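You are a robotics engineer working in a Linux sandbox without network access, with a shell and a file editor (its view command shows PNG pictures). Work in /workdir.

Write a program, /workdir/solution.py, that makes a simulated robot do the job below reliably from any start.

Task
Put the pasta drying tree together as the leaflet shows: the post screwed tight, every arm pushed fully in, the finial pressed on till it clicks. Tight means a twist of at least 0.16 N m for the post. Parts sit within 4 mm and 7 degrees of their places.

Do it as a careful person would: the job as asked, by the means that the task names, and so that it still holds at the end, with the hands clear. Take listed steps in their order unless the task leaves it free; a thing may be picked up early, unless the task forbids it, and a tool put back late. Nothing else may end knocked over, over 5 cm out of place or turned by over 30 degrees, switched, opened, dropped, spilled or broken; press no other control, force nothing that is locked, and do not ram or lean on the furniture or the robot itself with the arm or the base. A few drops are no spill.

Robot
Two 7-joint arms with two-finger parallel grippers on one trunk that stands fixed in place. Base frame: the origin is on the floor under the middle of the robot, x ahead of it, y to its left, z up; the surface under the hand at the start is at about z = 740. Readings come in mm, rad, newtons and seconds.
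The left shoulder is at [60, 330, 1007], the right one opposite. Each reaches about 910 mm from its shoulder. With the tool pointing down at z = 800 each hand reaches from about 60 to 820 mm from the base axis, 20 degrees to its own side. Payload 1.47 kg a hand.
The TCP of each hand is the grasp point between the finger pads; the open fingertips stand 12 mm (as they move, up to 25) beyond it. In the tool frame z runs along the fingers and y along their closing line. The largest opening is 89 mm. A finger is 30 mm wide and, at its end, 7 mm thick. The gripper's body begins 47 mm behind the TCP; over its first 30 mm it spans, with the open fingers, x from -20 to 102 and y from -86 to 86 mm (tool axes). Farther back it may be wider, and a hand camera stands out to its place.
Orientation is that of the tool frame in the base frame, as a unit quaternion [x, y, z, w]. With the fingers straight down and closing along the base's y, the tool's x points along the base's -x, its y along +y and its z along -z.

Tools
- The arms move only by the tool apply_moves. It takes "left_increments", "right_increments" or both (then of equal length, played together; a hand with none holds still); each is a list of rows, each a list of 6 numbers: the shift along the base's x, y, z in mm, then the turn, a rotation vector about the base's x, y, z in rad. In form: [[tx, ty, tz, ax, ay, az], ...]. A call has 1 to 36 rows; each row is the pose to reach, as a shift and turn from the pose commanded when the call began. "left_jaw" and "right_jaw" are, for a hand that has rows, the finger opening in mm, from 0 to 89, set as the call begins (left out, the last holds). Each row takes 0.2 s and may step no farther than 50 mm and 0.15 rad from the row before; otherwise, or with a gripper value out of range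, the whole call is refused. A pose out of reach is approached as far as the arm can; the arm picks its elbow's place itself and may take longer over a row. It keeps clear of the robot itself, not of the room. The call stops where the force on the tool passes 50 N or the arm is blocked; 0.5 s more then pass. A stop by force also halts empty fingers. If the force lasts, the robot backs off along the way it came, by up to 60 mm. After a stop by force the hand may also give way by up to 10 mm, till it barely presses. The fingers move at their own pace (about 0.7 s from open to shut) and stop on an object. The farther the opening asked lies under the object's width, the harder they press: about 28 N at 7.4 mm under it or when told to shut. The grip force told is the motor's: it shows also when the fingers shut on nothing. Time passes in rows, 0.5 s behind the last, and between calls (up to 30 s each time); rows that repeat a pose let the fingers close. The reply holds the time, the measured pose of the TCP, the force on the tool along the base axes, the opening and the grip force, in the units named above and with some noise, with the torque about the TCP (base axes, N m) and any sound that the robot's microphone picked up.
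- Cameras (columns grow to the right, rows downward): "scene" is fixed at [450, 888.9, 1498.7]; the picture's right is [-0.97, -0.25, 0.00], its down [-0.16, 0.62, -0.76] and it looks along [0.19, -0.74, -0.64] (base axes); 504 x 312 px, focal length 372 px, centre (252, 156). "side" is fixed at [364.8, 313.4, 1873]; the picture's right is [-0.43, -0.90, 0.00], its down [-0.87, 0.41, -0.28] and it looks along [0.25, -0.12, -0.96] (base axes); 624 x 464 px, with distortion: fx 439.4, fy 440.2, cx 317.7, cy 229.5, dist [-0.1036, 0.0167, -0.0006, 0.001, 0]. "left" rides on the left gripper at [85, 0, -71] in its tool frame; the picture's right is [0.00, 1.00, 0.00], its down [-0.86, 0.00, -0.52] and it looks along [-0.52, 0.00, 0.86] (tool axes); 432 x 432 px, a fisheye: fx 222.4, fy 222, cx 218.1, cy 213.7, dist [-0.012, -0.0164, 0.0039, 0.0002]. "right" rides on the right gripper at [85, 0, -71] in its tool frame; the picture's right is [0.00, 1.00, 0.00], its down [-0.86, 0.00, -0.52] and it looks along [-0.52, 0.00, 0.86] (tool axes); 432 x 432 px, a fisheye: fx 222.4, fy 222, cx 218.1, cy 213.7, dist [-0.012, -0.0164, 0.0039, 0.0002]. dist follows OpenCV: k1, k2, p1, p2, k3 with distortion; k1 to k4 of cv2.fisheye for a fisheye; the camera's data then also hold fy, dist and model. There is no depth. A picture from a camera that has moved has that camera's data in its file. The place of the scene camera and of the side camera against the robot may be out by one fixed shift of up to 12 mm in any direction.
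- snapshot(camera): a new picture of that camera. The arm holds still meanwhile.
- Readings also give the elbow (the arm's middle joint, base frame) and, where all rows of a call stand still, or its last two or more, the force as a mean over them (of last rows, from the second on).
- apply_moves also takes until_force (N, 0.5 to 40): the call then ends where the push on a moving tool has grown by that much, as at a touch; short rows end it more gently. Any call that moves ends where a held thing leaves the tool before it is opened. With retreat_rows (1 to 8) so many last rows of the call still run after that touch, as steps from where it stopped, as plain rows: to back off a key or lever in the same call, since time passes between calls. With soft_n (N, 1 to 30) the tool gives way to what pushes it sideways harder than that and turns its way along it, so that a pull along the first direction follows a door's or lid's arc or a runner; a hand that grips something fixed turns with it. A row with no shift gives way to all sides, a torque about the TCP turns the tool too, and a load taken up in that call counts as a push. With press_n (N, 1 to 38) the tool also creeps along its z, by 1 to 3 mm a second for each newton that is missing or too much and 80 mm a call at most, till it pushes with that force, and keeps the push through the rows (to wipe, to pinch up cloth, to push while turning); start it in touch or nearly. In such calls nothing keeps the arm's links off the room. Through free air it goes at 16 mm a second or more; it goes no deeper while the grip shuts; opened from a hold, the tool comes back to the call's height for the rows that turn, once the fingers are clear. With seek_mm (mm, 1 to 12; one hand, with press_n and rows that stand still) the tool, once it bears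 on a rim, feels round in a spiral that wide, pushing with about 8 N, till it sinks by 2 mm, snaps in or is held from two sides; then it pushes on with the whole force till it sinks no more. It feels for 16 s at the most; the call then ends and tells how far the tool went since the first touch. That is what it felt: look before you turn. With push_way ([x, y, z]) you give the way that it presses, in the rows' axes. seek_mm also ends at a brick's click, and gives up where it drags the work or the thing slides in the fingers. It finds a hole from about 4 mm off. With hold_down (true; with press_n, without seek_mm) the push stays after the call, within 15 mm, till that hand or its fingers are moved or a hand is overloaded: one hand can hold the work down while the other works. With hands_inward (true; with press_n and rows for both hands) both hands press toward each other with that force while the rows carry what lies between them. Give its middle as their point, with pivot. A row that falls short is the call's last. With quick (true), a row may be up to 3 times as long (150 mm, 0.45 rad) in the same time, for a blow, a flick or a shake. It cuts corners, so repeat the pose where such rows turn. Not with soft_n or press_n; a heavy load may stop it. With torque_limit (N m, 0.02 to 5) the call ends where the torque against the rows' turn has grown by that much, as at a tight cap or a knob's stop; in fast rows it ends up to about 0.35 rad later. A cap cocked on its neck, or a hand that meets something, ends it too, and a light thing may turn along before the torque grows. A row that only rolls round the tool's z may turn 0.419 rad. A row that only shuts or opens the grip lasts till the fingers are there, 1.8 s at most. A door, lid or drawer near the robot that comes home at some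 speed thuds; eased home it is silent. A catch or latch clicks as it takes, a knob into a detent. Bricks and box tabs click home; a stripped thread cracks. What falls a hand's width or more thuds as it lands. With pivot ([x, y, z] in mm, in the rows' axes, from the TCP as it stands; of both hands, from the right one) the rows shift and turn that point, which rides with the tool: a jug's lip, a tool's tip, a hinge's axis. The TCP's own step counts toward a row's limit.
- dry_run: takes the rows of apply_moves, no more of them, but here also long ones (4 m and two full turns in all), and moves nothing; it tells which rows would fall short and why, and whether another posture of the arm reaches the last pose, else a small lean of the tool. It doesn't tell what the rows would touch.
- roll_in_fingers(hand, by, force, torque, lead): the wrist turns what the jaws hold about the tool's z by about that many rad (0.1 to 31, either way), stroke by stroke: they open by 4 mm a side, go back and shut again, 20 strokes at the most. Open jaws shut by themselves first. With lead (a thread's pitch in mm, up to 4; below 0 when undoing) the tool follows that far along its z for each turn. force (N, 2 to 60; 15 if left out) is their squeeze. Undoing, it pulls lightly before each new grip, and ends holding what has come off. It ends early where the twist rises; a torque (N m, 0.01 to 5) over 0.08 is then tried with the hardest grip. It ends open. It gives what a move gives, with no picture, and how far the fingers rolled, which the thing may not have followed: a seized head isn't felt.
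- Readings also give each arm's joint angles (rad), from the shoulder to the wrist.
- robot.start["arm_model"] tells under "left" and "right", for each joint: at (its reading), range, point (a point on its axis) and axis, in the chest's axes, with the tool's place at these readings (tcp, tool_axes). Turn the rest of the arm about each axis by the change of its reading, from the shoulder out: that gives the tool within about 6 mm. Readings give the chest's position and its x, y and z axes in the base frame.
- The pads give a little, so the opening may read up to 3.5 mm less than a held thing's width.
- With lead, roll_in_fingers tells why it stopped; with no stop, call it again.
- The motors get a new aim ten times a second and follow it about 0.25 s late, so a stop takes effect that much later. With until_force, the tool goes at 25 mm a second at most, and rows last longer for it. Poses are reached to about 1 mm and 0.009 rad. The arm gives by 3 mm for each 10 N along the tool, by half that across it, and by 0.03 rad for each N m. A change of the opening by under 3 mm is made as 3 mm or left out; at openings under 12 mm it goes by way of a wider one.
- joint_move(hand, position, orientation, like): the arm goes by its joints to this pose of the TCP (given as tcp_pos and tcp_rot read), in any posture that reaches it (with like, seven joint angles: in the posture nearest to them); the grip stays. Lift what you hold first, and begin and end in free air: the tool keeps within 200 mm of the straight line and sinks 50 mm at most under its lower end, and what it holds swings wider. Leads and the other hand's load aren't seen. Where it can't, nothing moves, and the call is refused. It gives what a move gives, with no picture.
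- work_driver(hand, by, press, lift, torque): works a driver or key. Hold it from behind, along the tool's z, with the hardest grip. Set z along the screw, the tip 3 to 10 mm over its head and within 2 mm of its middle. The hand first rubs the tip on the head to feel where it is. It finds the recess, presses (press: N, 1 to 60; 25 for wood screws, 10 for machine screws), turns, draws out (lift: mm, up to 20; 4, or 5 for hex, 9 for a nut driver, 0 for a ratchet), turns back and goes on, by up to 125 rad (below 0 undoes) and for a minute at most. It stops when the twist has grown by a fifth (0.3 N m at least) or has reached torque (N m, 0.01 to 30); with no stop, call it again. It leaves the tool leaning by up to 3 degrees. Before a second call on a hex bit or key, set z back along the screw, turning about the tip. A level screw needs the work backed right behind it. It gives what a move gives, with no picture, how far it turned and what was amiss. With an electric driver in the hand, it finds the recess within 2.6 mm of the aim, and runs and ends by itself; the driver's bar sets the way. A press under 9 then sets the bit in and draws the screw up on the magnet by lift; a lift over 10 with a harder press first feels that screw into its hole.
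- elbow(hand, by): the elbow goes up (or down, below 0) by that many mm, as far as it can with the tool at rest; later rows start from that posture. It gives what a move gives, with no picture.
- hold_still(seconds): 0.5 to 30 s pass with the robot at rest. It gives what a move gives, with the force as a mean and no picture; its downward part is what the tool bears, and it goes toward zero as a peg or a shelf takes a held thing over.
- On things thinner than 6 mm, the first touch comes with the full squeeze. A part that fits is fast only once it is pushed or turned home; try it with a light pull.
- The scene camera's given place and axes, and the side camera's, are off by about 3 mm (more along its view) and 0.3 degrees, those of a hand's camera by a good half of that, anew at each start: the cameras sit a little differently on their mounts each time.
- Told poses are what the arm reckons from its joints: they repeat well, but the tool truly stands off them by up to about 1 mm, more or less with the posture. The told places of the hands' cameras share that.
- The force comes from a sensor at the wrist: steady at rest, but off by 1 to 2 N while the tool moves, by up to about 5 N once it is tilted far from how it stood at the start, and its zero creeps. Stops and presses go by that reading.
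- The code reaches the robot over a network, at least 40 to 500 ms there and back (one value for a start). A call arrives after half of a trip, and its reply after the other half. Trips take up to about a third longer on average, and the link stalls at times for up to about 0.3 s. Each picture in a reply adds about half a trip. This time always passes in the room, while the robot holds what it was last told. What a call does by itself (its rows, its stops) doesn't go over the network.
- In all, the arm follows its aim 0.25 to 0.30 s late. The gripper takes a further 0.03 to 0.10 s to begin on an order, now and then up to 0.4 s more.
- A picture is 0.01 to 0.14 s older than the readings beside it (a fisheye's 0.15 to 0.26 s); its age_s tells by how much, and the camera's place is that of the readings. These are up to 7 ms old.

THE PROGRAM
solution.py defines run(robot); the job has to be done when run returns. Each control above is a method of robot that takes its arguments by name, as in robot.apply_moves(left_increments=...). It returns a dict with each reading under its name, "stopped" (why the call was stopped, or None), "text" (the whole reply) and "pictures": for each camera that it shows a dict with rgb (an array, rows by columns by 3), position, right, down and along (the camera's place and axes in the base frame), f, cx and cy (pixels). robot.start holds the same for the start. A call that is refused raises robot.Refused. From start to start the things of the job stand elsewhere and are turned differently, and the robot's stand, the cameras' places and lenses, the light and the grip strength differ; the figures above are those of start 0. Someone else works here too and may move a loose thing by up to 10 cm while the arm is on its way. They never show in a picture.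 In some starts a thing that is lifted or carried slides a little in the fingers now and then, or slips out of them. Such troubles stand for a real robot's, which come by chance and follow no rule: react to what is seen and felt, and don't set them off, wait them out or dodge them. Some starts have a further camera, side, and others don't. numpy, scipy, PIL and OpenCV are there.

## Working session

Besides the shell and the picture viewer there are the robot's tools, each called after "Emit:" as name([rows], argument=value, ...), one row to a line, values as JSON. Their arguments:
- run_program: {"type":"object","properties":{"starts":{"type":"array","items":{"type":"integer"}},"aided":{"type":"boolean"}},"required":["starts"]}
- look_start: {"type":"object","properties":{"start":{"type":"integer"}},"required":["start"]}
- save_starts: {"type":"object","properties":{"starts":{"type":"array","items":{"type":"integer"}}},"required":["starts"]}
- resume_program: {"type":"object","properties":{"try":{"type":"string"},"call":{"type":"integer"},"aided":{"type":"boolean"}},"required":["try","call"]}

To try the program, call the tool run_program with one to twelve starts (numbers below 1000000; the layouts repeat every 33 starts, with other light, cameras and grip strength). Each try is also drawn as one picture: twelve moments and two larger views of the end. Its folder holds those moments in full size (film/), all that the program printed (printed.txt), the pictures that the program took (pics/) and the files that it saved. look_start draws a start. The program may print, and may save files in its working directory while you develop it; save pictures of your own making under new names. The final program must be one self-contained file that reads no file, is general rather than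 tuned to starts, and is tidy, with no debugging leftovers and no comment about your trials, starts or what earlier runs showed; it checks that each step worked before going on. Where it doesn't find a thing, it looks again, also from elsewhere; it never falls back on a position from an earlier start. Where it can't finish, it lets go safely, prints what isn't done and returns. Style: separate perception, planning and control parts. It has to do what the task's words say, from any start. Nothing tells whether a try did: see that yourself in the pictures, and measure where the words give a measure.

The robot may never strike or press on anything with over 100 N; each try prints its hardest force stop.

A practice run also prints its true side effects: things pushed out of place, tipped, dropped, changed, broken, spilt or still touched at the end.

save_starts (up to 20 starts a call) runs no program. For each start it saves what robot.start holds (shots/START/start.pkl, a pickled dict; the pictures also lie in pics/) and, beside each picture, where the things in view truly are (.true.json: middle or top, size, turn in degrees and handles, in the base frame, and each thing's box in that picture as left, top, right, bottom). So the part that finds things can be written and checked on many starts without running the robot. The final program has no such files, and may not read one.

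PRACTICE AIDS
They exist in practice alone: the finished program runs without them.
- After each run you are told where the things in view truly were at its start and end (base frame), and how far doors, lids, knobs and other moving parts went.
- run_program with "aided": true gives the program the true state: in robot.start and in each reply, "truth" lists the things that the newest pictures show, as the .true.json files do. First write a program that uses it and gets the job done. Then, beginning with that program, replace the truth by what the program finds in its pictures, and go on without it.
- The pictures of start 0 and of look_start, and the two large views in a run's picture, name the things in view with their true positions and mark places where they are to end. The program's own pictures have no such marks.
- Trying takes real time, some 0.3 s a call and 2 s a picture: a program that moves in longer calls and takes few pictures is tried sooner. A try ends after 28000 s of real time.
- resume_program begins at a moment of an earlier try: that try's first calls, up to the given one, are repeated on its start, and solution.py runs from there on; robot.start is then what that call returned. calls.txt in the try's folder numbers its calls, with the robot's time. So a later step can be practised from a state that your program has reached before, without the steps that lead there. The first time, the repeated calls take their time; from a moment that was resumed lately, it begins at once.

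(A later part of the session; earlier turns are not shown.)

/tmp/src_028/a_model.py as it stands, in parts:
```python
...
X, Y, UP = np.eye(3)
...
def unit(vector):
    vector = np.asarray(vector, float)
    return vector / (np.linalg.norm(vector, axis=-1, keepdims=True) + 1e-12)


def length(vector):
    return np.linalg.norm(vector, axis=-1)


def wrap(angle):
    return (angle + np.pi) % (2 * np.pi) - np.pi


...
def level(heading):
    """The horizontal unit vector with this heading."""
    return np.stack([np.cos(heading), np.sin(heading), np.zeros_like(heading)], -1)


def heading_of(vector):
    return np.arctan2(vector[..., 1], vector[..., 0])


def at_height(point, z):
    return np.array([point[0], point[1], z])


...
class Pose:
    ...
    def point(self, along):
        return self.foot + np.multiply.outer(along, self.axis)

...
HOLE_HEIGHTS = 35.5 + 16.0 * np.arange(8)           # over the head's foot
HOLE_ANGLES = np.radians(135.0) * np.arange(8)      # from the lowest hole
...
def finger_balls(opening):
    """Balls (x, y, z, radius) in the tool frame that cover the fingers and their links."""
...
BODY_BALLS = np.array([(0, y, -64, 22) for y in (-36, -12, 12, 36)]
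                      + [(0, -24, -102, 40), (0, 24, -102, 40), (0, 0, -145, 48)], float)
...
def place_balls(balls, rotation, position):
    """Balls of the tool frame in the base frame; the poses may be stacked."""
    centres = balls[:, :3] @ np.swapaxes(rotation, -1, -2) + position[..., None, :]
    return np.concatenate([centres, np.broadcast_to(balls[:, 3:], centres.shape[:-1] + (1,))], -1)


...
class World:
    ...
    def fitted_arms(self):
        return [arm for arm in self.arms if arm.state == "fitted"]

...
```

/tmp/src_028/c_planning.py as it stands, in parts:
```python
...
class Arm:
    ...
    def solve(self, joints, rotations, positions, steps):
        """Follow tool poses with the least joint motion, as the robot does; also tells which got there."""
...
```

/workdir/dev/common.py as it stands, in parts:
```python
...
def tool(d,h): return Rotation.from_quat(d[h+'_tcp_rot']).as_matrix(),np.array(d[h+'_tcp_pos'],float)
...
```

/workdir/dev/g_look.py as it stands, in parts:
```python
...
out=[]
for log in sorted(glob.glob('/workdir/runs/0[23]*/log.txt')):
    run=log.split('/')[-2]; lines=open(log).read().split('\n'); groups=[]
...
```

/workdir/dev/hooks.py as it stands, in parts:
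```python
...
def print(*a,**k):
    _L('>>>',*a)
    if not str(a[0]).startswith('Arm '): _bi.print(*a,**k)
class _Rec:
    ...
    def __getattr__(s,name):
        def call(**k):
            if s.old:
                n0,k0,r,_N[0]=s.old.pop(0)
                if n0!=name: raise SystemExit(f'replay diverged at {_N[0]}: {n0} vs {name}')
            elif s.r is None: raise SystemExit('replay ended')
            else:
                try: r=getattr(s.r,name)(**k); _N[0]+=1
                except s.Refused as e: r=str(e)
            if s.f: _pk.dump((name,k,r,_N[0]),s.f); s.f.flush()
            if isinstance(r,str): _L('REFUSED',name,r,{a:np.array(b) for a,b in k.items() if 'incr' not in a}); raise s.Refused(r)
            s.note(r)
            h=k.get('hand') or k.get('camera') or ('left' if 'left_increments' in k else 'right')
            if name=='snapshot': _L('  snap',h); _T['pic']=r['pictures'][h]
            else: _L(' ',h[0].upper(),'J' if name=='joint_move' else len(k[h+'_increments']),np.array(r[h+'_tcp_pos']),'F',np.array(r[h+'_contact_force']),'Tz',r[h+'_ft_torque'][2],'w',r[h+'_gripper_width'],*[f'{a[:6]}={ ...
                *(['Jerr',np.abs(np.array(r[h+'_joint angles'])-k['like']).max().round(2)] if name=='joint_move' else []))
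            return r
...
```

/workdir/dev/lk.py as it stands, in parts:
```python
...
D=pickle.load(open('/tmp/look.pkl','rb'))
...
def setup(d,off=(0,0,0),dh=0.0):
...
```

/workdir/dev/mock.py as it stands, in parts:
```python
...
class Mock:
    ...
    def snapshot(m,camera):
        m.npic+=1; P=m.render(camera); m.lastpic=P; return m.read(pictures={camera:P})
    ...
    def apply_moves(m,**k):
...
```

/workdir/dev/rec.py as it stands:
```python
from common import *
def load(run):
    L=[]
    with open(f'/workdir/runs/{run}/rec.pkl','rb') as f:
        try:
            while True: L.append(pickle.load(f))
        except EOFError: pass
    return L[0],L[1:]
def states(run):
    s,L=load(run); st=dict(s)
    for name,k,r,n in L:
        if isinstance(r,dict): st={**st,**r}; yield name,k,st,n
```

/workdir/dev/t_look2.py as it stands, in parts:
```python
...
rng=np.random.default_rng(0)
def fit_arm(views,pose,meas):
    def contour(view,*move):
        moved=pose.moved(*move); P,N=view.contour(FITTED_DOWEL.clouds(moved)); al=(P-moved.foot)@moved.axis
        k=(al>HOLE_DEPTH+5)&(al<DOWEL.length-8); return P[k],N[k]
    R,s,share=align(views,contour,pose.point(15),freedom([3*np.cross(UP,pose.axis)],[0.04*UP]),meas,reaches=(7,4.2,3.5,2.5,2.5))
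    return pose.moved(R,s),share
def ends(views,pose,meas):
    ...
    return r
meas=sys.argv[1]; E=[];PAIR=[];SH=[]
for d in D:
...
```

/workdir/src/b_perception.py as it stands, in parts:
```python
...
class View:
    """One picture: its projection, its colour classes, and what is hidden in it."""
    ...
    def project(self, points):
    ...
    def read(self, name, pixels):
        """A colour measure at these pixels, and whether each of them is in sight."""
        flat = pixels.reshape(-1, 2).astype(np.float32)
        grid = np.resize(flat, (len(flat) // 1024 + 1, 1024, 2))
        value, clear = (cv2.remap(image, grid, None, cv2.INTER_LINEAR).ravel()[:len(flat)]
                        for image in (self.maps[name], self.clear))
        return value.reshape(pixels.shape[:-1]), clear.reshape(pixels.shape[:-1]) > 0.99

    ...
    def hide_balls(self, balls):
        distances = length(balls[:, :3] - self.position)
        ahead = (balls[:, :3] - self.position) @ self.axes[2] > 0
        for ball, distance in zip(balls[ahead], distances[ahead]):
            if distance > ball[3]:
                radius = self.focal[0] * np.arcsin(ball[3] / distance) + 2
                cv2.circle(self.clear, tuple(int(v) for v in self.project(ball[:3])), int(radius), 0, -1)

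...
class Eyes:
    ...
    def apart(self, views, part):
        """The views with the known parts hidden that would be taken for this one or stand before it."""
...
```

```bash
cd /workdir/dev && python3 - <<'EOF'
t=open('t_look2.py').read()
a=t.index("meas=sys.argv[1]")
t=t[:a]+'''meas=sys.argv[1]; E=[];PAIR=[];SH=[];ONE=[]
for d in D:
    off=np.append(rng.normal(0,2,2),0)
    eyes,w,views,c,true,rgb=setup(d,off,rng.normal(0,.02)); es=[]; info=[]
    for view in views:
        F={}
        for arm in w.fitted_arms():
            vs=eyes.apart([view],arm); pose,share=fit_arm(vs,arm.pose,meas); F[arm.hole]=(pose,share,ends(vs,pose,meas) if share>.6 else [])
            if share: SH.append(share)
        A=[];b=[]
        for k,(pose,share,tip) in F.items():
            if share>.6 and tip:
                n=level(heading_of(pose.axis)+np.pi/2); A.append(n[:2]); b.append((pose.foot-w.base.pose.foot)@n)
        A=np.array(A);b=np.array(b); s=np.linalg.solve(A.T@A+.02*np.eye(2),A.T@b); ax=w.base.pose.foot[:2]+s
        e=np.array([((F[k][0].point(80)[:2]-ax)@unit(F[k][0].axis[:2])-71+np.mean(F[k][2])-true[k]) if F[k][2] else np.nan for k in range(8)]); es.append(e); ONE.append(e)
        info+=[(ax-c[:2]).round(1),'%.2f'%(A@s-b).std()]
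    e=np.nanmean(es,0); E.append(e); PAIR.append(es[0]-es[1])
    if len(sys.argv)>2: print(d[0],*info,es[0].round(1),es[1].round(1))
v=np.array(E); print(meas,'mean',np.nanmean(v).round(2),'sd',np.nanstd(v).round(2),'min/max',np.nanmin(v).round(1),np.nanmax(v).round(1),np.nanmean(v,0),np.isnan(v).mean(),'pair sd',np.nanstd(PAIR).round(2),'one',np.nanstd(ONE).round(2),'share p5',np.percentile(SH,5).round(2))
'''
open('t_look3.py','w').write(t)
EOF
export OMP_NUM_THREADS=1; (python3 -W ignore t_look3.py "pale edge" > /tmp/o1 &  python3 -W ignore t_look3.py "arm edge" v | cut -c1-190; wait; cat /tmp/o1)
```

```text
020_start0 [0.3 0.7] 0.14 [0.5 0.9] 0.17 [-1.2 -0.  -1.3 -1.   nan -1.2 -1.4  nan] [-1.3 -0.5 -0.6 -1.   nan -1.  -1.9 -0.7]
020_start0 [ 0.8 -0.4] 0.14 [0.7 0.2] 0.24 [-0.1 -0.7 -0.4 -0.5 -1.4 -0.   nan -1.2] [-0.7  nan -0.3 -0.3 -1.  -0.5  nan -0.9]
020_start15 [1.  0.5] 0.10 [1.  1.2] 0.15 [-1.2  nan -0.7 -1.2  nan -1.4  0.2 -0.4] [-1.5  0.5 -0.5 -1.6  nan -1.2 -0.7 -0.2]
020_start15 [ 0.5 -0.6] 0.21 [ 0.5 -0.4] 0.29 [ 0.3 -1.3  0.3  0.  -1.1  0.   nan -0.6] [-0.4  nan  0.4 -1.2 -1.2 -0.5  nan -0.6]
020_start16 [-0.7 -0.8] 0.10 [-0.4 -0.1] 0.16 [-0.9  0.7 -1.7 -1.2  0.1  0.1 -0.5  nan] [-1.2  0.7 -1.8  0.2  nan -0.5  0.4  nan]
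020_start16 [ 1.3 -0.7] 0.09 [ 1.5 -0.5] 0.18 [-0.9  0.9  nan -1.7  0.1  0.6 -0.8  0.4] [-0.9 -0.4  nan -0.2 -1.2  nan -0.6 -0.7]
020_start19 [ 0.2 -0.7] 0.32 [ 0.2 -0.4] 0.26 [-0.5  0.7  nan -0.1  0.8 -0.2  0.2  0.6] [-0.1  0.2  nan  1.  -0.1  nan  0.4  nan]
020_start19 [ 0.3 -0.7] 0.45 [ 0.2 -0. ] 0.38 [ nan -0.5  0.1 -0.2  0.7  nan -0.2  0.7] [ nan -0.1 -0.2 -0.   0.1  0.1 -0.4  0.8]
020_start3 [ 0.3 -1. ] 0.34 [ 0.5 -0.5] 0.27 [-0.  -1.6 -0.  -1.2 -1.1  0.1 -1.5  nan] [ 1.3 -2.4 -0.  -1.   nan  1.  -1.5  nan]
020_start3 [ 0.1 -0.7] 0.15 [ 0.3 -0.8] 0.19 [-1.  -0.8  nan -0.9 -0.6 -0.9 -0.9 -0.9] [-0.4 -0.7  nan -0.3 -1.6  nan -0.2 -1.2]
020_start7 [-0.2 -2.6] 0.21 [-0.4 -2.8] 0.25 [ 0.9 -0.6  0.1  1.5 -0.9  0.1  0.2  nan] [ 1.1 -1.2 -2.4  1.1  nan -0.3  0.4  nan]
020_start7 [ 1.2 -0.6] 0.17 [ 1.3 -0.1] 0.18 [ 0.1 -1.   nan  0.7 -0.9 -0.3 -0.8 -0.5] [ 0.1 -1.2  nan -0.1 -1.8  nan -0.6 -2.2]
023_start1 [-1.3 -0.5] 0.28 [-1.5 -1.4] 0.35 [ 0.   0.3 -1.1 -0.7 -0.5 -0.3  0.3  nan] [-0.2  0.9  nan  0.2  nan -1.8  0.1  nan]
023_start1 [ 0.5 -1.5] 0.29 [ 0.2 -1.7] 0.32 [-0.8 -0.   nan -1.5 -0.4  nan -0.9  1. ] [-0.4 -1.  -1.1 -1.5 -1.8  nan -1.6 -1.5]
023_start10 [ 0.4 -1. ] 0.20 [ 0.6 -0.6] 0.09 [ 1.4 -1.1  0.1  0.  -0.9  1.4 -0.1  nan] [ 1.2 -0.9 -0.8  0.6  nan  2.1  0.2  nan]
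023_start10 [ 0.3 -0.3] 0.33 [0.1 0.6] 0.49 [ 0.7  0.2  nan  0.9 -0.4  0.6  0.3 -0.6] [ 0.6 -0.   nan  0.6 -0.6  nan  0.1 -1.2]
023_start11 [1.4 0.6] 0.17 [ 0.3 -0.3] 0.59 [-1.4  nan -2.2 -0.4  nan -1.3 -0.7 -1.1] [-2.9  0.1 -1.  -1.7  nan -1.6 -1.6  0.3]
023_start11 [-0.5 -1. ] 0.33 [-0.6 -0. ] 0.34 [ 0.7 -0.4  0.5  0.6 -0.3  0.8  nan  0.4] [ 0.1  nan -0.8  0.4 -2.2 -0.6  nan -1.1]
023_start12 [-0.3  0.5] 0.26 [-0.2  0.4] 0.20 [-1.5 -0.6 -0.5 -1.3 -1.4 -0.8 -0.8  nan] [-0.7  0.  -1.3 -0.1  nan -1.5  0.8  nan]
023_start12 [ 1.2 -0.7] 0.14 [ 1.1 -0.4] 0.30 [ 0.  -2.4  nan -0.5 -2.4  nan -1.3 -0.3] [ 0.6 -2.   nan  0.2 -3.7  nan -0.  -1.3]
023_start4 [1.1 0.9] 0.36 [ 0.3 -0.3] 0.39 [-1.9 -0.5 -0.9 -1.3  nan -1.7 -2.3  nan] [-0.8 -0.2 -2.  -0.2  nan -1.7 -0.7  nan]
023_start4 [0.4 1.1] 0.17 [0.9 1.7] 0.15 [-1.1 -0.4  nan -0.6 -1.   nan -1.4 -0.1] [-0.4 -0.7  nan -0.1 -0.7  nan -0.6 -0.5]
023_start6 [0.3 0.8] 0.32 [ 0.3 -0.2] 0.36 [-1.8  0.2 -1.5 -0.9  nan -1.5  0.1  nan] [-2.  -1.2 -0.3 -2.2  nan -0.6 -0.9  nan]
023_start6 [-0.6 -1. ] 0.28 [-0.6 -1.9] 0.34 [ 0.6  nan  0.8  0.2 -1.2  1.1  nan -0.2] [-0.4  nan  0.8 -1.7 -1.9  0.9  nan -0.3]
023_start8 [1.6 0.2] 0.47 [0.9 0.2] 0.32 [-1.   nan -3.   1.   nan -1.8  2.4  nan] [-1.9  0.4 -1.1 -1.   nan -0.8  0.  -0.2]
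023_start8 [-0.5  0.2] 0.11 [-0.4  0.1] 0.26 [ nan -1.  -1.1 -0.7 -1.5 -0.4 -1.2 -1. ] [ nan -1.3 -0.2 -1.6 -0.6  nan -1.9  0.1]
024_start14 [0.9 1.6] 0.36 [1.1 2. ] 0.30 [-0.7  nan  0.5 -1.7  nan -0.1 -1.9  0.1] [-1.2 -0.4  0.8 -1.8  nan -0.  -1.7  1.4]
024_start14 [ 0.8 -0.3] 0.12 [1.3 0.7] 0.20 [ 0.2 -1.9  0.7 -1.2 -1.8  0.5  nan -1.1] [-0.8  nan  0.5 -1.5 -0.8 -0.3  nan  0.1]
024_start20 [-0.2  0.6] 0.16 [-0.1 -0.2] 0.28 [ 1.5 -1.2  0.1  0.2  nan  1.  -1.8  nan] [-0.1 -2.   0.5 -1.3  nan  0.6 -3.7  nan]
024_start20 [ 1.6 -1.3] 0.42 [ 1.2 -1.3] 0.44 [ 1.5  nan -0.2  1.2 -1.   0.7  nan -0.1] [ 0.6  nan -0.1 -0.2  nan -0.2  nan -0.7]
024_start21 [0.4 1.1] 0.29 [0.7 1.4] 0.08 [-1.1  nan  2.  -1.2  nan  0.1 -2.3  2.9] [-2.4  nan  0.7 -2.1  nan -1.2 -1.7  2. ]
027_start13 [-0.8  0.2] 0.23 [-0.9  0.2] 0.09 [-0.1 -0.5  nan  0.2 -1.   0.8 -0.9  nan] [-0.8  0.2  0.4 -1.9  0.1  0.1 -1.9  nan]
027_start13 [-0.5 -0. ] 0.18 [-0.4  0. ] 0.27 [-0.9  nan  0.1  0.   nan -0.6 -1.4 -0.3] [-1.7  1.2 -0.1 -1.5  nan -0.6 -0.2 -0.2]
027_start17 [ 1.2 -0.3] 0.30 [-0.8  0.8] 0.27 [-1.  -0.3  nan -0.3 -1.9 -0.9 -0.6 -2.2] [-0.1  0.9  nan  0.4 -0.5  nan  0.9  nan]
027_start17 [ 0.5 -1. ] 0.32 [ 0.2 -0.9] 0.28 [ nan -0.9 -0.2 -0.8 -0.8  nan -1.  -0.1] [ nan -0.8 -1.5 -0.5 -0.8  0.8 -0.4 -2. ]
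027_start22 [ 0.4 -0.6] 0.28 [-0.1 -1.1] 0.34 [-0.7 -0.7  0.1 -1.6  nan  0.1 -1.8  nan] [-2.  -0.5  0.7 -2.6  nan  0.4 -2.3  1. ]
030_start56 [-0.  -1.5] 0.58 [-0.2 -0.1] 0.38 [-0.8 -1.   nan  0.7 -0.  -0.6 -0.2  nan] [-0.8 -0.1  nan  0.3  0.  -1.2  0.2  nan]
030_start56 [ 1.9 -1.2] 0.26 [ 1.5 -1. ] 0.15 [-1.8  0.2  nan -0.5  0.9  0.2 -0.4  nan] [-0.6 -0.7  nan  0.1 -0.3  nan  0.   nan]
030_start58 [-0.8 -3.1] 0.30 [ 0.7 -0.8] 0.20 [ 0.4  0.5 -0.4 -0.3  0.3  1.5 -0.5  nan] [-0.7  0.6 -0.3 -0.9  nan -1.2 -0.8  nan]
030_start58 [ 0.8 -1.2] 0.40 [ 0.2 -1.2] 0.31 [-0.9  1.2 -1.1  1.4 -0.2  nan  1.3 -2.4] [ nan  0.7 -1.4  1.3 -0.9  nan  1.1 -3.3]
arm edge mean -0.48 sd 0.84 min/max -3.0 2.5 [-0.51 -0.39 -0.43 -0.48 -0.8  -0.23 -0.64 -0.4 ] 0.15625 pair sd 0.89 one 0.95 share p5 0.89
pale edge mean -0.36 sd 1.1 min/max -6.1 3.3 [-0.49 -0.25 -0.1  -0.26 -0.87 -0.22 -0.4  -0.33] 0.159375 pair sd 1.32 one 1.24 share p5 0.9
```

```bash
cd /workdir/dev && cat > t_creep.py <<'EOF'
from rec import *
R=[]
for run in '020_start0 020_start15 020_start16 020_start19 020_start3 020_start7 023_start1 023_start10 023_start12 023_start4 023_start6 024_start14 024_start20 027_start13 027_start17 027_start22'.split():
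    last={}
    for name,k,st,n in states(run):
        if name!='snapshot' or 'truth' not in st: continue
        H=[t for t in st['truth'] if t['name']=='drilled head' and t['centre'][2]>950]
        if not H: continue
        c=np.array(H[0]['centre'])
        for t in st['truth']:
            v=np.array(t['centre'])-c
            if t['name']=='dowel arm' and t['centre'][2]>890 and 68<length(v[:2])<78 and t['tilt']<5:
                h=int(round((t['centre'][2]-909.5)/16)); now=(length(v[:2])-71,heading_of(v),st['clock'])
                if h in last: R.append((now[0]-last[h][0],wrap(now[1]-last[h][1]),now[2]-last[h][2],last[h][0],h))
                else: R.append((now[0],9,0,0,h))
                last[h]=now
R=np.array(R); np.save('/tmp/creep.npy',R)
f=R[:,1]==9; print('first',f.sum(),R[f,0].mean(),R[f,0].std())
t=(np.abs(R[:,1])>.3)&~f; print('turn',t.sum(),R[t,0].mean(),R[t,2].mean(),np.percentile(np.degrees(R[t,1]),[5,25,50,75,95]))
o=~t&~f; print('other',o.sum(),R[o,0].sum()/t.sum(),R[o,2].sum()/t.sum())
EOF
python3 t_creep.py
```

```text
first 119 0.033513018775412254 0.569264283886988
turn 450 0.10489979671333692 14.739111111111116 [-136.71 -135.63 -134.79 -133.38   54.92]
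other 3186 0.055945219863477544 73.52977777777777
```

```bash
cd /workdir/dev && python3 - <<'EOF'
from lk import *
import copy
run,g,s0,cam,shots=D[0]; h,st=shots[0]; P=st['pictures'][h]
for back in (0,40,70,100):
  print('camera back',back)
  for op in (0,89):
    R,p=tool(st,h); v=View(P); v.position=p+R@cam[h]
    v.hide_balls(place_balls(np.vstack([finger_balls(op),BODY_BALLS]),R,p))
    hd=heading_of(R[:,0]); c=v.position-back*0+back*level(hd)
    for hole in (0,4,7):
        s=''
        for a in np.radians(np.arange(90,271,2)):
            ax=level(hd+a); tip=at_height(c,v.position[2]-200-162+HOLE_HEIGHTS[hole])+151*ax
            pts=tip+np.array([-12,-6,0,8])[:,None,None]*ax+np.outer((-11,0,11),np.cross(UP,ax))
            s+='.' if v.read('pale',v.project(pts))[1].all() else '#'
        print('%2d'%op,hole,s)
EOF
```

```text
camera back 0
 0 0 ............................###################################............................
 0 4 ...........................#####################################...........................
 0 7 ........................###########################################........................
89 0 .........#############................................................#.##########.........
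89 4 .........#################.......................................##################........
89 7 ...........#################....................................#################..........
camera back 40
 0 0 ...................................######################..................................
 0 4 ................................###########################................................
 0 7 ...............................#############################...............................
89 0 ...........................................................................................
89 4 ................############...................................#############...............
89 7 .................##############.............................##############.................
camera back 70
 0 0 ...................................#####################...................................
 0 4 .....................................#################.....................................
 0 7 ....................................####################...................................
89 0 ...........................................................................................
89 4 ...........................................................................................
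89 7 .....................###########...........................###########.....................
camera back 100
 0 0 .....................................#################.....................................
 0 4 ......................................################.....................................
 0 7 ......................................###############......................................
89 0 ...........................................................................................
89 4 ...........................................................................................
89 7 ...........................................................................................
```

```bash
cd /workdir && ls runs/029_start58 | head; cat runs/029_start58/solution.py 2>/dev/null | head -70; cat runs/029_start58/printed.txt | cut -c1-220 | head -50; sed -n 368,385p runs/028_start58/calls.txt | cut -c1-200
```

```text
calls.txt
film
film.png
pics
printed.txt
solution.py
import numpy as np
from scipy.spatial.transform import Rotation as R
np.set_printoptions(precision=1,suppress=True,linewidth=200)
def run(robot):
    def truth():
        r=robot.snapshot(camera="left"); T=r['truth']
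        h=[np.array(t['centre']) for t in T if 'head' in t['name']]
        print('  head',h,'base',[t['centre'] for t in T if 'base' in t['name']])
        if h:
            print('  arms',sorted((round(t['centre'][2],1),round(float(np.linalg.norm((np.array(t['centre'])-h[0])[:2])),1)) for t in T if t['name']=='dowel arm'))
    def show(tag,r):
        p=np.array(r['left_tcp_pos']); print(tag,'along %.1f'%((p-p0)@way),p,'F',np.array(r['left_contact_force']),'RF',np.array(r['right_contact_force']),np.array(r['right_tcp_pos']),r['stopped'],r.get('heard'))
    r=robot.hold_still(seconds=0.5)
    p0=np.array(r['left_tcp_pos']); z=R.from_quat(r['left_tcp_rot']).as_matrix()[:,2]; way=z*(1,1,0); way/=np.linalg.norm(way)
    print(way*100); show('start',r); truth()
    r=robot.apply_moves(left_increments=[list(way*1.0*i)+[0,0,0] for i in range(1,37)],until_force=5); show('feel',r); truth()
    for f in (7,10,13,16,20):
        r=robot.apply_moves(left_increments=[[0]*6]*8,press_n=f,push_way=list(way)); show(f'press {f}',r); truth()
    r=robot.apply_moves(left_increments=[list(-way*10*i)+[0,0,0] for i in range(1,5)]); show('back',r); truth()
[ -6.3 -99.8  -0. ]
start along 0.0 [ 555.5  208.3 1024.5] F [-0.2 -1.9 -1.6] RF [-1.6 -0.1  3.1] [ 542.9   -0.3 1055.1] None None
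  head [array([543.,   2., 962.])] base [[543.0, 1.0, 759.0]]
  arms [(909.0, 73.2), (925.0, 72.4), (942.0, 71.2), (958.0, 72.4), (974.0, 72.0), (990.0, 70.6), (1006.0, 72.0), (1020.0, 82.2)]
feel along 20.2 [ 555.3  188.1 1026.8] F [ 0.1 -1.1  0.8] RF [-0.8  0.6  0.3] [ 542.9   -0.2 1055.1] stopped in row 25 (left hand): the force on the tool changed by as much as was asked; the commanded pose now lies on th
  head [array([543.,   2., 962.])] base [[543.0, 1.0, 759.0]]
  arms [(910.0, 73.2), (926.0, 72.4), (942.0, 71.2), (958.0, 72.4), (974.0, 72.0), (990.0, 70.6), (1006.0, 72.0), (1019.0, 81.2)]
press 7 along 25.5 [ 556.2  182.7 1030.3] F [0.4 5.4 8.3] RF [-1.   1.6 -0.2] [ 542.8    0.  1055.2] None None
  head [array([543.,   1., 962.])] base [[543.0, 1.0, 759.0]]
  arms [(910.0, 72.6), (926.0, 72.4), (941.0, 72.0), (958.0, 71.4), (973.0, 72.0), (990.0, 70.7), (1006.0, 70.6), (1019.0, 83.3)]
press 10 along 26.6 [ 557.3  181.5 1031.2] F [ 0.3 10.1  9.9] RF [-0.8 -0.7 -0.2] [ 542.9   -0.7 1055.2] None None
  head [array([543.,   1., 962.])] base [[543.0, 1.0, 759.0]]
  arms [(910.0, 72.6), (926.0, 72.6), (941.0, 72.0), (958.0, 72.6), (973.0, 72.0), (990.0, 70.7), (1006.0, 70.6), (1019.0, 82.3)]
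press 13 along 27.9 [ 558.   180.2 1032.4] F [ 1.6 10.6  9.8] RF [-1.2 -2.   0. ] [ 542.7   -0.5 1055.2] None None
  head [array([543.,   1., 962.])] base [[543.0, 1.0, 759.0]]
  arms [(910.0, 72.6), (926.0, 72.6), (941.0, 72.0), (958.0, 72.6), (973.0, 72.0), (990.0, 70.7), (1006.0, 70.6), (1019.0, 81.4)]
press 16 along 32.8 [ 558.7  175.2 1032. ] F [ 1.6 13.1 10.2] RF [-2.1 -2.7  0.4] [ 543.    -1.6 1055.5] None None
  head [array([542.,  -2., 963.])] base [[542.0, -3.0, 759.0]]
  arms [(912.0, 73.2), (926.0, 72.6), (941.0, 71.4), (960.0, 72.6), (972.0, 72.0), (991.0, 70.9), (1007.0, 70.4), (1018.0, 81.5)]
press 20 along 35.8 [ 559.1  172.2 1034.1] F [ 2.1 18.8 12.8] RF [-2.2 -5.5  1.5] [ 543.2   -3.3 1055.9] None None
  head [array([543.,  -3., 963.])] base [[542.0, -4.0, 759.0]]
  arms [(912.0, 74.0), (926.0, 71.7), (942.0, 72.0), (960.0, 72.6), (973.0, 72.0), (991.0, 70.9), (1008.0, 70.6), (1019.0, 80.5)]
back along 14.0 [ 555.   194.3 1024.4] F [ 0.  -2.2 -1.4] RF [-1.5  0.1  0.9] [ 543.    -0.3 1055.7] None None
  head [array([542.,  -1., 963.])] base [[541.0, -5.0, 759.0]]
  arms [(913.0, 75.3), (926.0, 72.8), (940.0, 71.2), (962.0, 73.6), (972.0, 72.0), (991.0, 70.9), (1008.0, 71.2), (1018.0, 80.4)]
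368 604.6 s snapshot
369 605.7 s apply_moves
370 606.7 s apply_moves
371 608.5 s apply_moves
372 609.5 s apply_moves
373 610.3 s apply_moves
374 610.4 s snapshot
375 612.5 s apply_moves
376 614.6 s apply_moves
377 616.3 s apply_moves
378 617.8 s apply_moves
379 618.9 s apply_moves
380 619.9 s apply_moves
381 621.1 s apply_moves
382 624.5 s joint_move
383 627.6 s joint_move
384 627.7 s snapshot
385 627.8 s snapshot
```

```bash
cd /workdir && cat > /tmp/push_t.py <<'EOF'
import numpy as np
from scipy.spatial.transform import Rotation as R
np.set_printoptions(precision=1,suppress=True,linewidth=200)
DZ=@DZ@; S=@S@
def run(robot):
    def truth():
        r=robot.snapshot(camera="left"); T=r['truth']
        h=[np.array(t['centre']) for t in T if 'head' in t['name']]
        print('  head',h,'arms',sorted((round(t['centre'][2]),round(float(np.linalg.norm((np.array(t['centre'])-h[0])[:2])),1)) for t in T if t['name']=='dowel arm')[-2:])
    def show(tag,r):
        p=np.array(r['left_tcp_pos']); print(tag,'along %.1f'%((p-p0)@way),p,'F',np.array(r['left_contact_force']),str(r['stopped'])[:40])
    r=robot.hold_still(seconds=0.5); UP=np.array([0,0,1.])
    p0=np.array(r['left_tcp_pos']); z=R.from_quat(r['left_tcp_rot']).as_matrix()[:,2]; way=z*(1,1,0); way/=np.linalg.norm(way)
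    dz=1023.5-4-S*27.8+DZ-1017.9
    r=robot.apply_moves(left_increments=[list(UP*dz*i/3)+[0,0,0] for i in (1,2,3,3)]); show('lower',r)
    r=robot.apply_moves(left_increments=[list((way+S*UP)*1.0*i)+[0,0,0] for i in range(1,36)],until_force=5); show('feel',r); truth()
    r=robot.apply_moves(left_increments=[list(-way*10*i)+[0,0,0] for i in range(1,4)]); show('back',r); truth()
EOF
sed 's/@DZ@/0/; s/@S@/0.45/' /tmp/push_t.py > solution.py
```

```text
(no output)
```

Emit:
resume_program(try="028_start58", call=375, aided=true)

```text
start 58: the program ran to its end; ended at 622 s after 6 calls; force stops 0; side effects: pt head is still touched; picture: runs/031_start58/film.png
truly, at the start (base frame, mm): round tree base middle [717.0, -46.0, 759.0], turned 176.0 degrees; drilled head middle [784.0, -333.0, 826.0], turned 136.0 degrees; dowel arm middle [633.0, 239.0, 760.0], turned -88.0 degrees; dowel arm middle [577.0, -382.0, 760.0], turned -96.0 degrees; dowel arm middle [677.0, 241.0, 760.0], turned -88.0 degrees; dowel arm middle [621.0, -386.0, 760.0], turned -96.0 degrees; dowel arm middle [721.0, 243.0, 760.0], turned -88.0 degrees; dowel arm middle [665.0, -390.0, 760.0], turned -96.0 degrees; dowel arm middle [765.0, 245.0, 760.0], turned -88.0 degrees; dowel arm middle [709.0, -395.0, 760.0], turned -96.0 degrees; post middle [535.0, 44.0, 761.0], turned 135.0 degrees; ball finial middle [559.0, -199.0, 758.0], turned 19.0 degrees
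truly, at the end (base frame, mm): round tree base middle [543.0, 1.0, 759.0], turned -147.0 degrees; drilled head middle [543.0, 1.0, 962.0], turned 38.0 degrees; dowel arm middle [587.0, -56.0, 1005.0], turned 128.0 degrees; dowel arm middle [615.0, -7.0, 925.0], turned -6.0 degrees; dowel arm middle [473.0, 10.0, 990.0], turned -8.0 degrees; dowel arm middle [486.0, -44.0, 909.0], turned -141.0 degrees; dowel arm middle [600.0, 45.0, 974.0], turned -142.0 degrees; dowel arm middle [499.0, 58.0, 942.0], turned 128.0 degrees; dowel arm middle [548.0, 81.0, 1021.0], turned -93.0 degrees; dowel arm middle [535.0, -71.0, 957.0], turned -96.0 degrees; post middle [543.0, 1.0, 833.0], turned 110.0 degrees; ball finial middle [559.0, -199.0, 758.0], turned 19.0 degrees; dowel rest middle [700.0, 242.0, 750.0], turned -88.0 degrees; leaflet middle [947.0, 233.0, 873.0], turned -87.0 degrees
lower along 0.0 [ 555.4  208.3 1014.1] F [-0.3 -2.1 -1.5] None
feel along 21.0 [ 555.2  187.3 1024.7] F [-0.3 -1.3 -1.2] stopped in row 26 (left hand): the force
  head [array([543.,   1., 962.])] arms [(1005, 72.0), (1021, 80.2)]
back along -7.6 [ 556.6  215.8 1023. ] F [-0.2 -2.1 -1.5] None
  head [array([543.,   1., 962.])] arms [(1005, 72.0), (1021, 80.2)]
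```

```bash
cd /workdir && cat runs/028_start58/printed.txt | cut -c1-150; sed -n 335,368p runs/028_start58/calls.txt | tr '\n' ';'; echo; cd dev; python3 - <<'EOF'
from rec import *
last=None
for name,k,st,n in states('030_start58'):
    if name=='snapshot' and n>370:
        H=[t for t in st['truth'] if t['name']=='drilled head']; A=[t for t in st['truth'] if t['name']=='dowel arm' and t['centre'][2]>1015]
        if H and A: print(n,k['camera'],H[0]['centre'],A[0]['centre'],'%.1f'%length((np.array(A[0]['centre'])-H[0]['centre'])[:2]),A[0]['tilt'])
EOF
grep -n "==\|>>>" ../runs/030_start58/log.txt | tail -22
```

```text
The post is tight, at 0.52 N m.
Arm 1 is in its hole.
Arm 2 is in its hole.
Arm 3 is in its hole.
Arm 4 is in its hole.
Arm 5 is in its hole.
Arm 6 is in its hole.
Arm 7 is in its hole.
Arm 8 is in its hole.
Setback: the arm does not go fully in.
Setback: the arm does not go fully in.
Setback: the arm does not go fully in.
Setback: the arm does not go fully in.
Setback: the arm does not go fully in.
Setback: the arm does not go fully in.
Setback: the arm does not go fully in.
Setback: the arm does not go fully in.
Setback: the arm does not go fully in.
The finial has clicked.
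The tree is put together.
335 559.2 s apply_moves;336 560.4 s apply_moves;337 562.2 s apply_moves;338 562.3 s snapshot;339 563.9 s joint_move;340 564.9 s apply_moves;341 565.0 s snapshot;342 566.2 s apply_moves;343 570.0 s apply_moves;344 571.2 s apply_moves;345 572.2 s apply_moves;346 573.6 s apply_moves;347 575.3 s joint_move;348 576.3 s apply_moves;349 576.4 s snapshot;350 577.5 s apply_moves;351 579.5 s apply_moves;352 581.2 s apply_moves;353 584.5 s apply_moves;354 585.3 s apply_moves;355 587.3 s apply_moves;356 588.7 s apply_moves;357 588.8 s snapshot;358 589.9 s apply_moves;359 594.2 s apply_moves;360 595.9 s apply_moves;361 596.9 s apply_moves;362 598.1 s apply_moves;363 599.9 s apply_moves;364 600.0 s snapshot;365 601.4 s apply_moves;366 603.5 s joint_move;367 604.5 s apply_moves;368 604.6 s snapshot;
390 right [541.0, 1.0, 962.0] [564.0, 276.0, 1024.0] 276.0 0
398 left [541.0, -1.0, 962.0] [551.0, 113.0, 1024.0] 114.4 0
404 left [541.0, -1.0, 963.0] [548.0, 68.0, 1024.0] 69.4 1
411 left [541.0, 1.0, 962.0] [548.0, 72.0, 1022.0] 71.3 2
413 left [541.0, 1.0, 962.0] [548.0, 72.0, 1022.0] 71.3 2
418 right [541.0, 1.0, 962.0] [548.0, 72.0, 1022.0] 71.3 2
421 right [541.0, 1.0, 962.0] [548.0, 72.0, 1022.0] 71.3 2
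430 left [541.0, 1.0, 962.0] [475.0, 26.0, 1022.0] 70.6 2
436 right [540.0, 0.0, 962.0] [474.0, 25.0, 1022.0] 70.6 2
442 left [541.0, -1.0, 962.0] [608.0, -25.0, 1022.0] 71.2 2
448 right [541.0, 0.0, 962.0] [608.0, -23.0, 1022.0] 70.8 2
456 left [541.0, 1.0, 962.0] [611.0, -24.0, 1021.0] 74.3 2
457 right [541.0, 1.0, 962.0] [611.0, -24.0, 1021.0] 74.3 2
460 right [541.0, 1.0, 962.0] [611.0, -24.0, 1021.0] 74.3 2
463 right [541.0, 1.0, 962.0] [611.0, -24.0, 1021.0] 74.3 2
472 left [541.0, 0.0, 962.0] [582.0, 62.0, 1021.0] 74.3 3
483 right [540.0, 0.0, 962.0] [582.0, 61.0, 1021.0] 74.1 2
491 right [540.0, 0.0, 962.0] [582.0, 61.0, 1021.0] 74.1 2
494 right [540.0, 0.0, 962.0] [582.0, 61.0, 1021.0] 74.1 2
507 left [541.0, 0.0, 962.0] [582.0, 62.0, 1021.0] 74.3 2
509 left [541.0, 0.0, 962.0] [582.0, 62.0, 1021.0] 74.3 2
446:[305 518] == fit_arm
481:[330 555] >>> Arm 6 is in its hole.
482:[330 555] == fit_arm
492:[337 565] >>> Setback: the arm slipped out of the fingers.
493:[337 565] == take_stock
506:[345 577] == inspect
519:[349 581] == fit_arm
561:[379 630] >>> Arm 7 is in its hole.
562:[379 630] == fit_arm
597:[404 669] >>> Arm 8 is in its hole.
598:[404 669] == look_over
626:[413 680] == push_arm
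652:[433 710] == push_arm
668:[445 730] == push_arm
676:[451 735] >>> Setback: the right hand did not get hold of the head.
677:[451 735] == take_stock
685:[457 746] == push_arm
709:[475 775] == fit_finial
744:[499 815] >>> The finial has clicked.
749:[503 820] == look_over
774:[509 826] == finish
776:[510 829] >>> The tree is put together.
```

```bash
cd /workdir && python3 - <<'EOF'
t=open('/tmp/push_t.py').read()
a=t.index("    r=robot.apply_moves(left_increments=[list((way+S*UP)")
t=t[:a]+'''    f0=np.array(r['left_contact_force'])
    r=robot.apply_moves(left_increments=[list((way+S*UP)*i)+[0,0,0] for i in (5,10,14,14)]); show('near',r); truth()
    for i in range(9):
        r=robot.apply_moves(left_increments=[list((way+S*UP)*2)+[0,0,0]]*2); show('step',r)
        if i%2: truth()
        if np.linalg.norm(r['left_contact_force']-f0)>10: break
    truth()
'''
open('/tmp/push_t2.py','w').write(t)
EOF
sed 's/@DZ@/-2/; s/@S@/0.45/' /tmp/push_t2.py > solution.py
```

```text
(no output)
```

Emit:
resume_program(try="028_start58", call=375, aided=true)

```text
start 58: the program ran to its end; ended at 626 s after 18 calls; force stops 0; side effects: pt head is still touched; pt arm is still touched; picture: runs/032_start58/film.png
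truly, at the start (base frame, mm): round tree base middle [717.0, -46.0, 759.0], turned 176.0 degrees; drilled head middle [784.0, -333.0, 826.0], turned 136.0 degrees; dowel arm middle [633.0, 239.0, 760.0], turned -88.0 degrees; dowel arm middle [577.0, -382.0, 760.0], turned -96.0 degrees; dowel arm middle [677.0, 241.0, 760.0], turned -88.0 degrees; dowel arm middle [621.0, -386.0, 760.0], turned -96.0 degrees; dowel arm middle [721.0, 243.0, 760.0], turned -88.0 degrees; dowel arm middle [665.0, -390.0, 760.0], turned -96.0 degrees; dowel arm middle [765.0, 245.0, 760.0], turned -88.0 degrees; dowel arm middle [709.0, -395.0, 760.0], turned -96.0 degrees; post middle [535.0, 44.0, 761.0], turned 135.0 degrees; ball finial middle [559.0, -199.0, 758.0], turned 19.0 degrees
truly, at the end (base frame, mm): round tree base middle [543.0, 1.0, 759.0], turned -147.0 degrees; drilled head middle [543.0, 0.0, 962.0], turned 38.0 degrees; dowel arm middle [587.0, -57.0, 1005.0], turned 128.0 degrees; dowel arm middle [615.0, -7.0, 926.0], turned -6.0 degrees; dowel arm middle [473.0, 9.0, 990.0], turned -8.0 degrees; dowel arm middle [486.0, -44.0, 909.0], turned -141.0 degrees; dowel arm middle [600.0, 44.0, 975.0], turned -142.0 degrees; dowel arm middle [499.0, 57.0, 943.0], turned 128.0 degrees; dowel arm middle [549.0, 76.0, 1023.0], turned -93.0 degrees; dowel arm middle [535.0, -72.0, 957.0], turned -97.0 degrees; post middle [543.0, 1.0, 833.0], turned 110.0 degrees; ball finial middle [559.0, -199.0, 758.0], turned 19.0 degrees; dowel rest middle [700.0, 242.0, 750.0], turned -88.0 degrees; leaflet middle [947.0, 233.0, 873.0], turned -87.0 degrees
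lower along 0.1 [ 556.5  208.1 1011.8] F [-0.1 -2.  -1.3] None
near along 14.0 [ 555.5  194.3 1018.5] F [-0.2 -2.2 -1.6] None
  head [array([543.,   2., 962.])] arms [(1006, 72.0), (1020, 82.2)]
step along 15.6 [ 555.1  192.7 1019.6] F [ 0.  -2.1 -1.6] None
step along 18.0 [ 555.3  190.3 1019.7] F [-0.1 -1.9 -1.7] None
  head [array([543.,   2., 962.])] arms [(1006, 72.0), (1020, 82.2)]
step along 19.1 [ 554.7  189.2 1021. ] F [ 0.2 -1.  -1.6] None
step along 19.9 [ 555.3  188.4 1021.8] F [ 0.4  1.  -1.7] None
  head [array([543.,   1., 962.])] arms [(1005, 71.2), (1020, 81.2)]
step along 21.9 [ 555.4  186.4 1023. ] F [ 0.6  1.5 -1.6] None
step along 22.5 [ 555.3  185.8 1023.8] F [ 0.7  3.  -1.3] None
  head [array([543.,   1., 962.])] arms [(1005, 72.0), (1021, 79.2)]
step along 23.7 [ 555.4  184.6 1025.1] F [ 1.4  4.3 -2. ] None
step along 24.4 [ 556.   183.8 1025.3] F [ 1.4  4.6 -1.9] None
  head [array([544.,   0., 962.])] arms [(1005, 71.4), (1022, 77.2)]
step along 26.3 [ 556.5  181.9 1026.8] F [ 2.2  5.  -1.7] None
  head [array([543.,   0., 962.])] arms [(1005, 72.0), (1023, 76.2)]
```

```bash
cd /workdir/dev && cat > t_bind.py <<'EOF'
from rec import *
import re
rows=[]
for log in sorted(glob.glob('/workdir/runs/0[23]*/log.txt')):
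    run=log.split('/')[-2]
    if not os.path.exists(log.replace('log.txt','rec.pkl')) or int(run[:3]) in (21,22,25,26): continue
    sh={int(l[1:].split()[0]):float(l.split('short')[1].split()[0]) for l in open(log) if 'short' in l and l.strip().endswith('arm')}
    prev=None; tr=None; hist=[]
    for name,k,st,n in states(run):
        if n in sh and name=='apply_moves':
            h='left' if 'left_increments' in k else 'right'; o='right' if h=='left' else 'left'
            R,p=tool(st,h); out=-unit(R[:,2]*(1,1,0)); lat=np.cross(UP,out)
            H=[t for t in tr if t['name']=='drilled head']
            mis=np.nan
            if H:
                e=wrap(np.radians(H[0]['yaw'])+np.pi+HOLE_ANGLES-heading_of(out)); hole=int(round((p[2]-912)/16)); mis=np.degrees(e[np.abs(e).argmin()])
            d=lambda key:np.array(st[key])-np.array(prev[key])
            rows.append((run,n,sh[n],mis,d(o+'_ft_torque')[2],d(h+'_contact_force')@lat,d(h+'_contact_force')@out,d(h+'_ft_torque')[2],prev[o+'_ft_torque'][2]))
        if name=='snapshot' and 'truth' in st: tr=st['truth']
        prev=st
pickle.dump(rows,open('/tmp/bind.pkl','wb'))
A=np.array([r[2:] for r in rows]); ok=A[:,0]<20
print(len(A),ok.sum(),'mis sd',np.nanstd(A[ok,1]),'short',A[ok,0].mean(),A[ok,0].std())
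for r in sorted(rows,key=lambda r:r[3]):
    if r[2]<20 and (abs(r[3])>1.9 or abs(r[4])>.06 or r[2]>3): print(r[0],r[1],'short %.1f mis %.1f holderTz %.2f lat %.1f ax %.1f Tz %.2f (T0 %.2f)'%r[2:])
m=ok&(np.abs(A[:,1])<1.5); print('aligned: holder Tz sd',A[m,2].std(),np.abs(A[m,2]).max(),'lat sd',A[m,3].std())
EOF
python3 t_bind.py
```

```text
213 180 mis sd 1.098162727659631 short 1.2094444444444443 2.617244038683572
027_start13 356 short 0.4 mis -2.3 holderTz 0.04 lat 0.3 ax 0.8 Tz -0.10 (T0 0.00)
023_start8 649 short 1.3 mis -2.2 holderTz 0.01 lat 0.1 ax 0.8 Tz -0.05 (T0 0.02)
023_start8 515 short -1.0 mis -2.1 holderTz 0.02 lat 0.1 ax 1.3 Tz 0.02 (T0 0.01)
020_start16 330 short 0.2 mis -1.9 holderTz -0.01 lat 0.1 ax 0.6 Tz 0.03 (T0 0.00)
023_start11 351 short 3.4 mis -1.5 holderTz 0.00 lat 0.1 ax 0.4 Tz 0.06 (T0 0.00)
020_start0 311 short 3.2 mis -1.1 holderTz -0.01 lat 0.1 ax 0.9 Tz 0.02 (T0 0.00)
023_start11 307 short 3.9 mis -1.0 holderTz -0.01 lat -0.0 ax 0.5 Tz -0.01 (T0 0.00)
023_start11 277 short 3.2 mis -0.6 holderTz 0.02 lat -0.3 ax 0.7 Tz -0.03 (T0 -0.01)
030_start56 153 short 4.9 mis -0.3 holderTz 0.02 lat 0.6 ax 0.7 Tz 0.02 (T0 0.01)
030_start56 402 short 3.5 mis 0.2 holderTz 0.02 lat 0.3 ax 0.8 Tz 0.01 (T0 0.00)
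023_start4 156 short 3.4 mis 0.4 holderTz 0.02 lat -0.1 ax 1.4 Tz -0.01 (T0 -0.01)
030_start56 473 short 4.5 mis 0.4 holderTz 0.01 lat 0.5 ax 0.1 Tz 0.00 (T0 -0.01)
030_start56 329 short 3.2 mis 0.4 holderTz 0.00 lat 0.0 ax 0.9 Tz 0.01 (T0 0.01)
023_start4 186 short 3.4 mis 0.5 holderTz 0.00 lat 0.3 ax 0.6 Tz 0.01 (T0 -0.02)
024_start21 326 short 3.7 mis 0.5 holderTz -0.01 lat 0.4 ax 1.3 Tz 0.04 (T0 0.00)
024_start21 280 short 3.8 mis 0.6 holderTz -0.02 lat -0.0 ax 0.7 Tz 0.01 (T0 0.00)
030_start56 243 short 3.5 mis 1.0 holderTz -0.01 lat 0.3 ax 0.8 Tz -0.01 (T0 0.01)
027_start17 338 short 1.0 mis 2.0 holderTz 0.01 lat 0.2 ax 0.9 Tz 0.00 (T0 0.00)
023_start11 218 short 2.6 mis 2.2 holderTz 0.02 lat 0.1 ax 0.9 Tz 0.01 (T0 -0.02)
030_start58 374 short 6.9 mis 2.4 holderTz -0.04 lat 0.4 ax 0.0 Tz -0.03 (T0 0.01)
024_start21 430 short 15.8 mis 4.6 holderTz -0.08 lat 0.8 ax -0.4 Tz 0.04 (T0 -0.01)
024_start21 438 short 13.8 mis 4.7 holderTz -0.04 lat 0.5 ax 0.6 Tz -0.04 (T0 0.00)
024_start21 434 short 14.4 mis 4.7 holderTz -0.10 lat 0.7 ax -0.0 Tz -0.03 (T0 -0.01)
024_start21 442 short 12.6 mis 4.7 holderTz -0.02 lat 0.1 ax 0.5 Tz 0.00 (T0 -0.01)
024_start21 446 short 12.2 mis 4.8 holderTz -0.05 lat 0.8 ax 0.9 Tz 0.01 (T0 -0.01)
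aligned: holder Tz sd 0.012221161224596166 0.04 lat sd 0.29288846344407893
```

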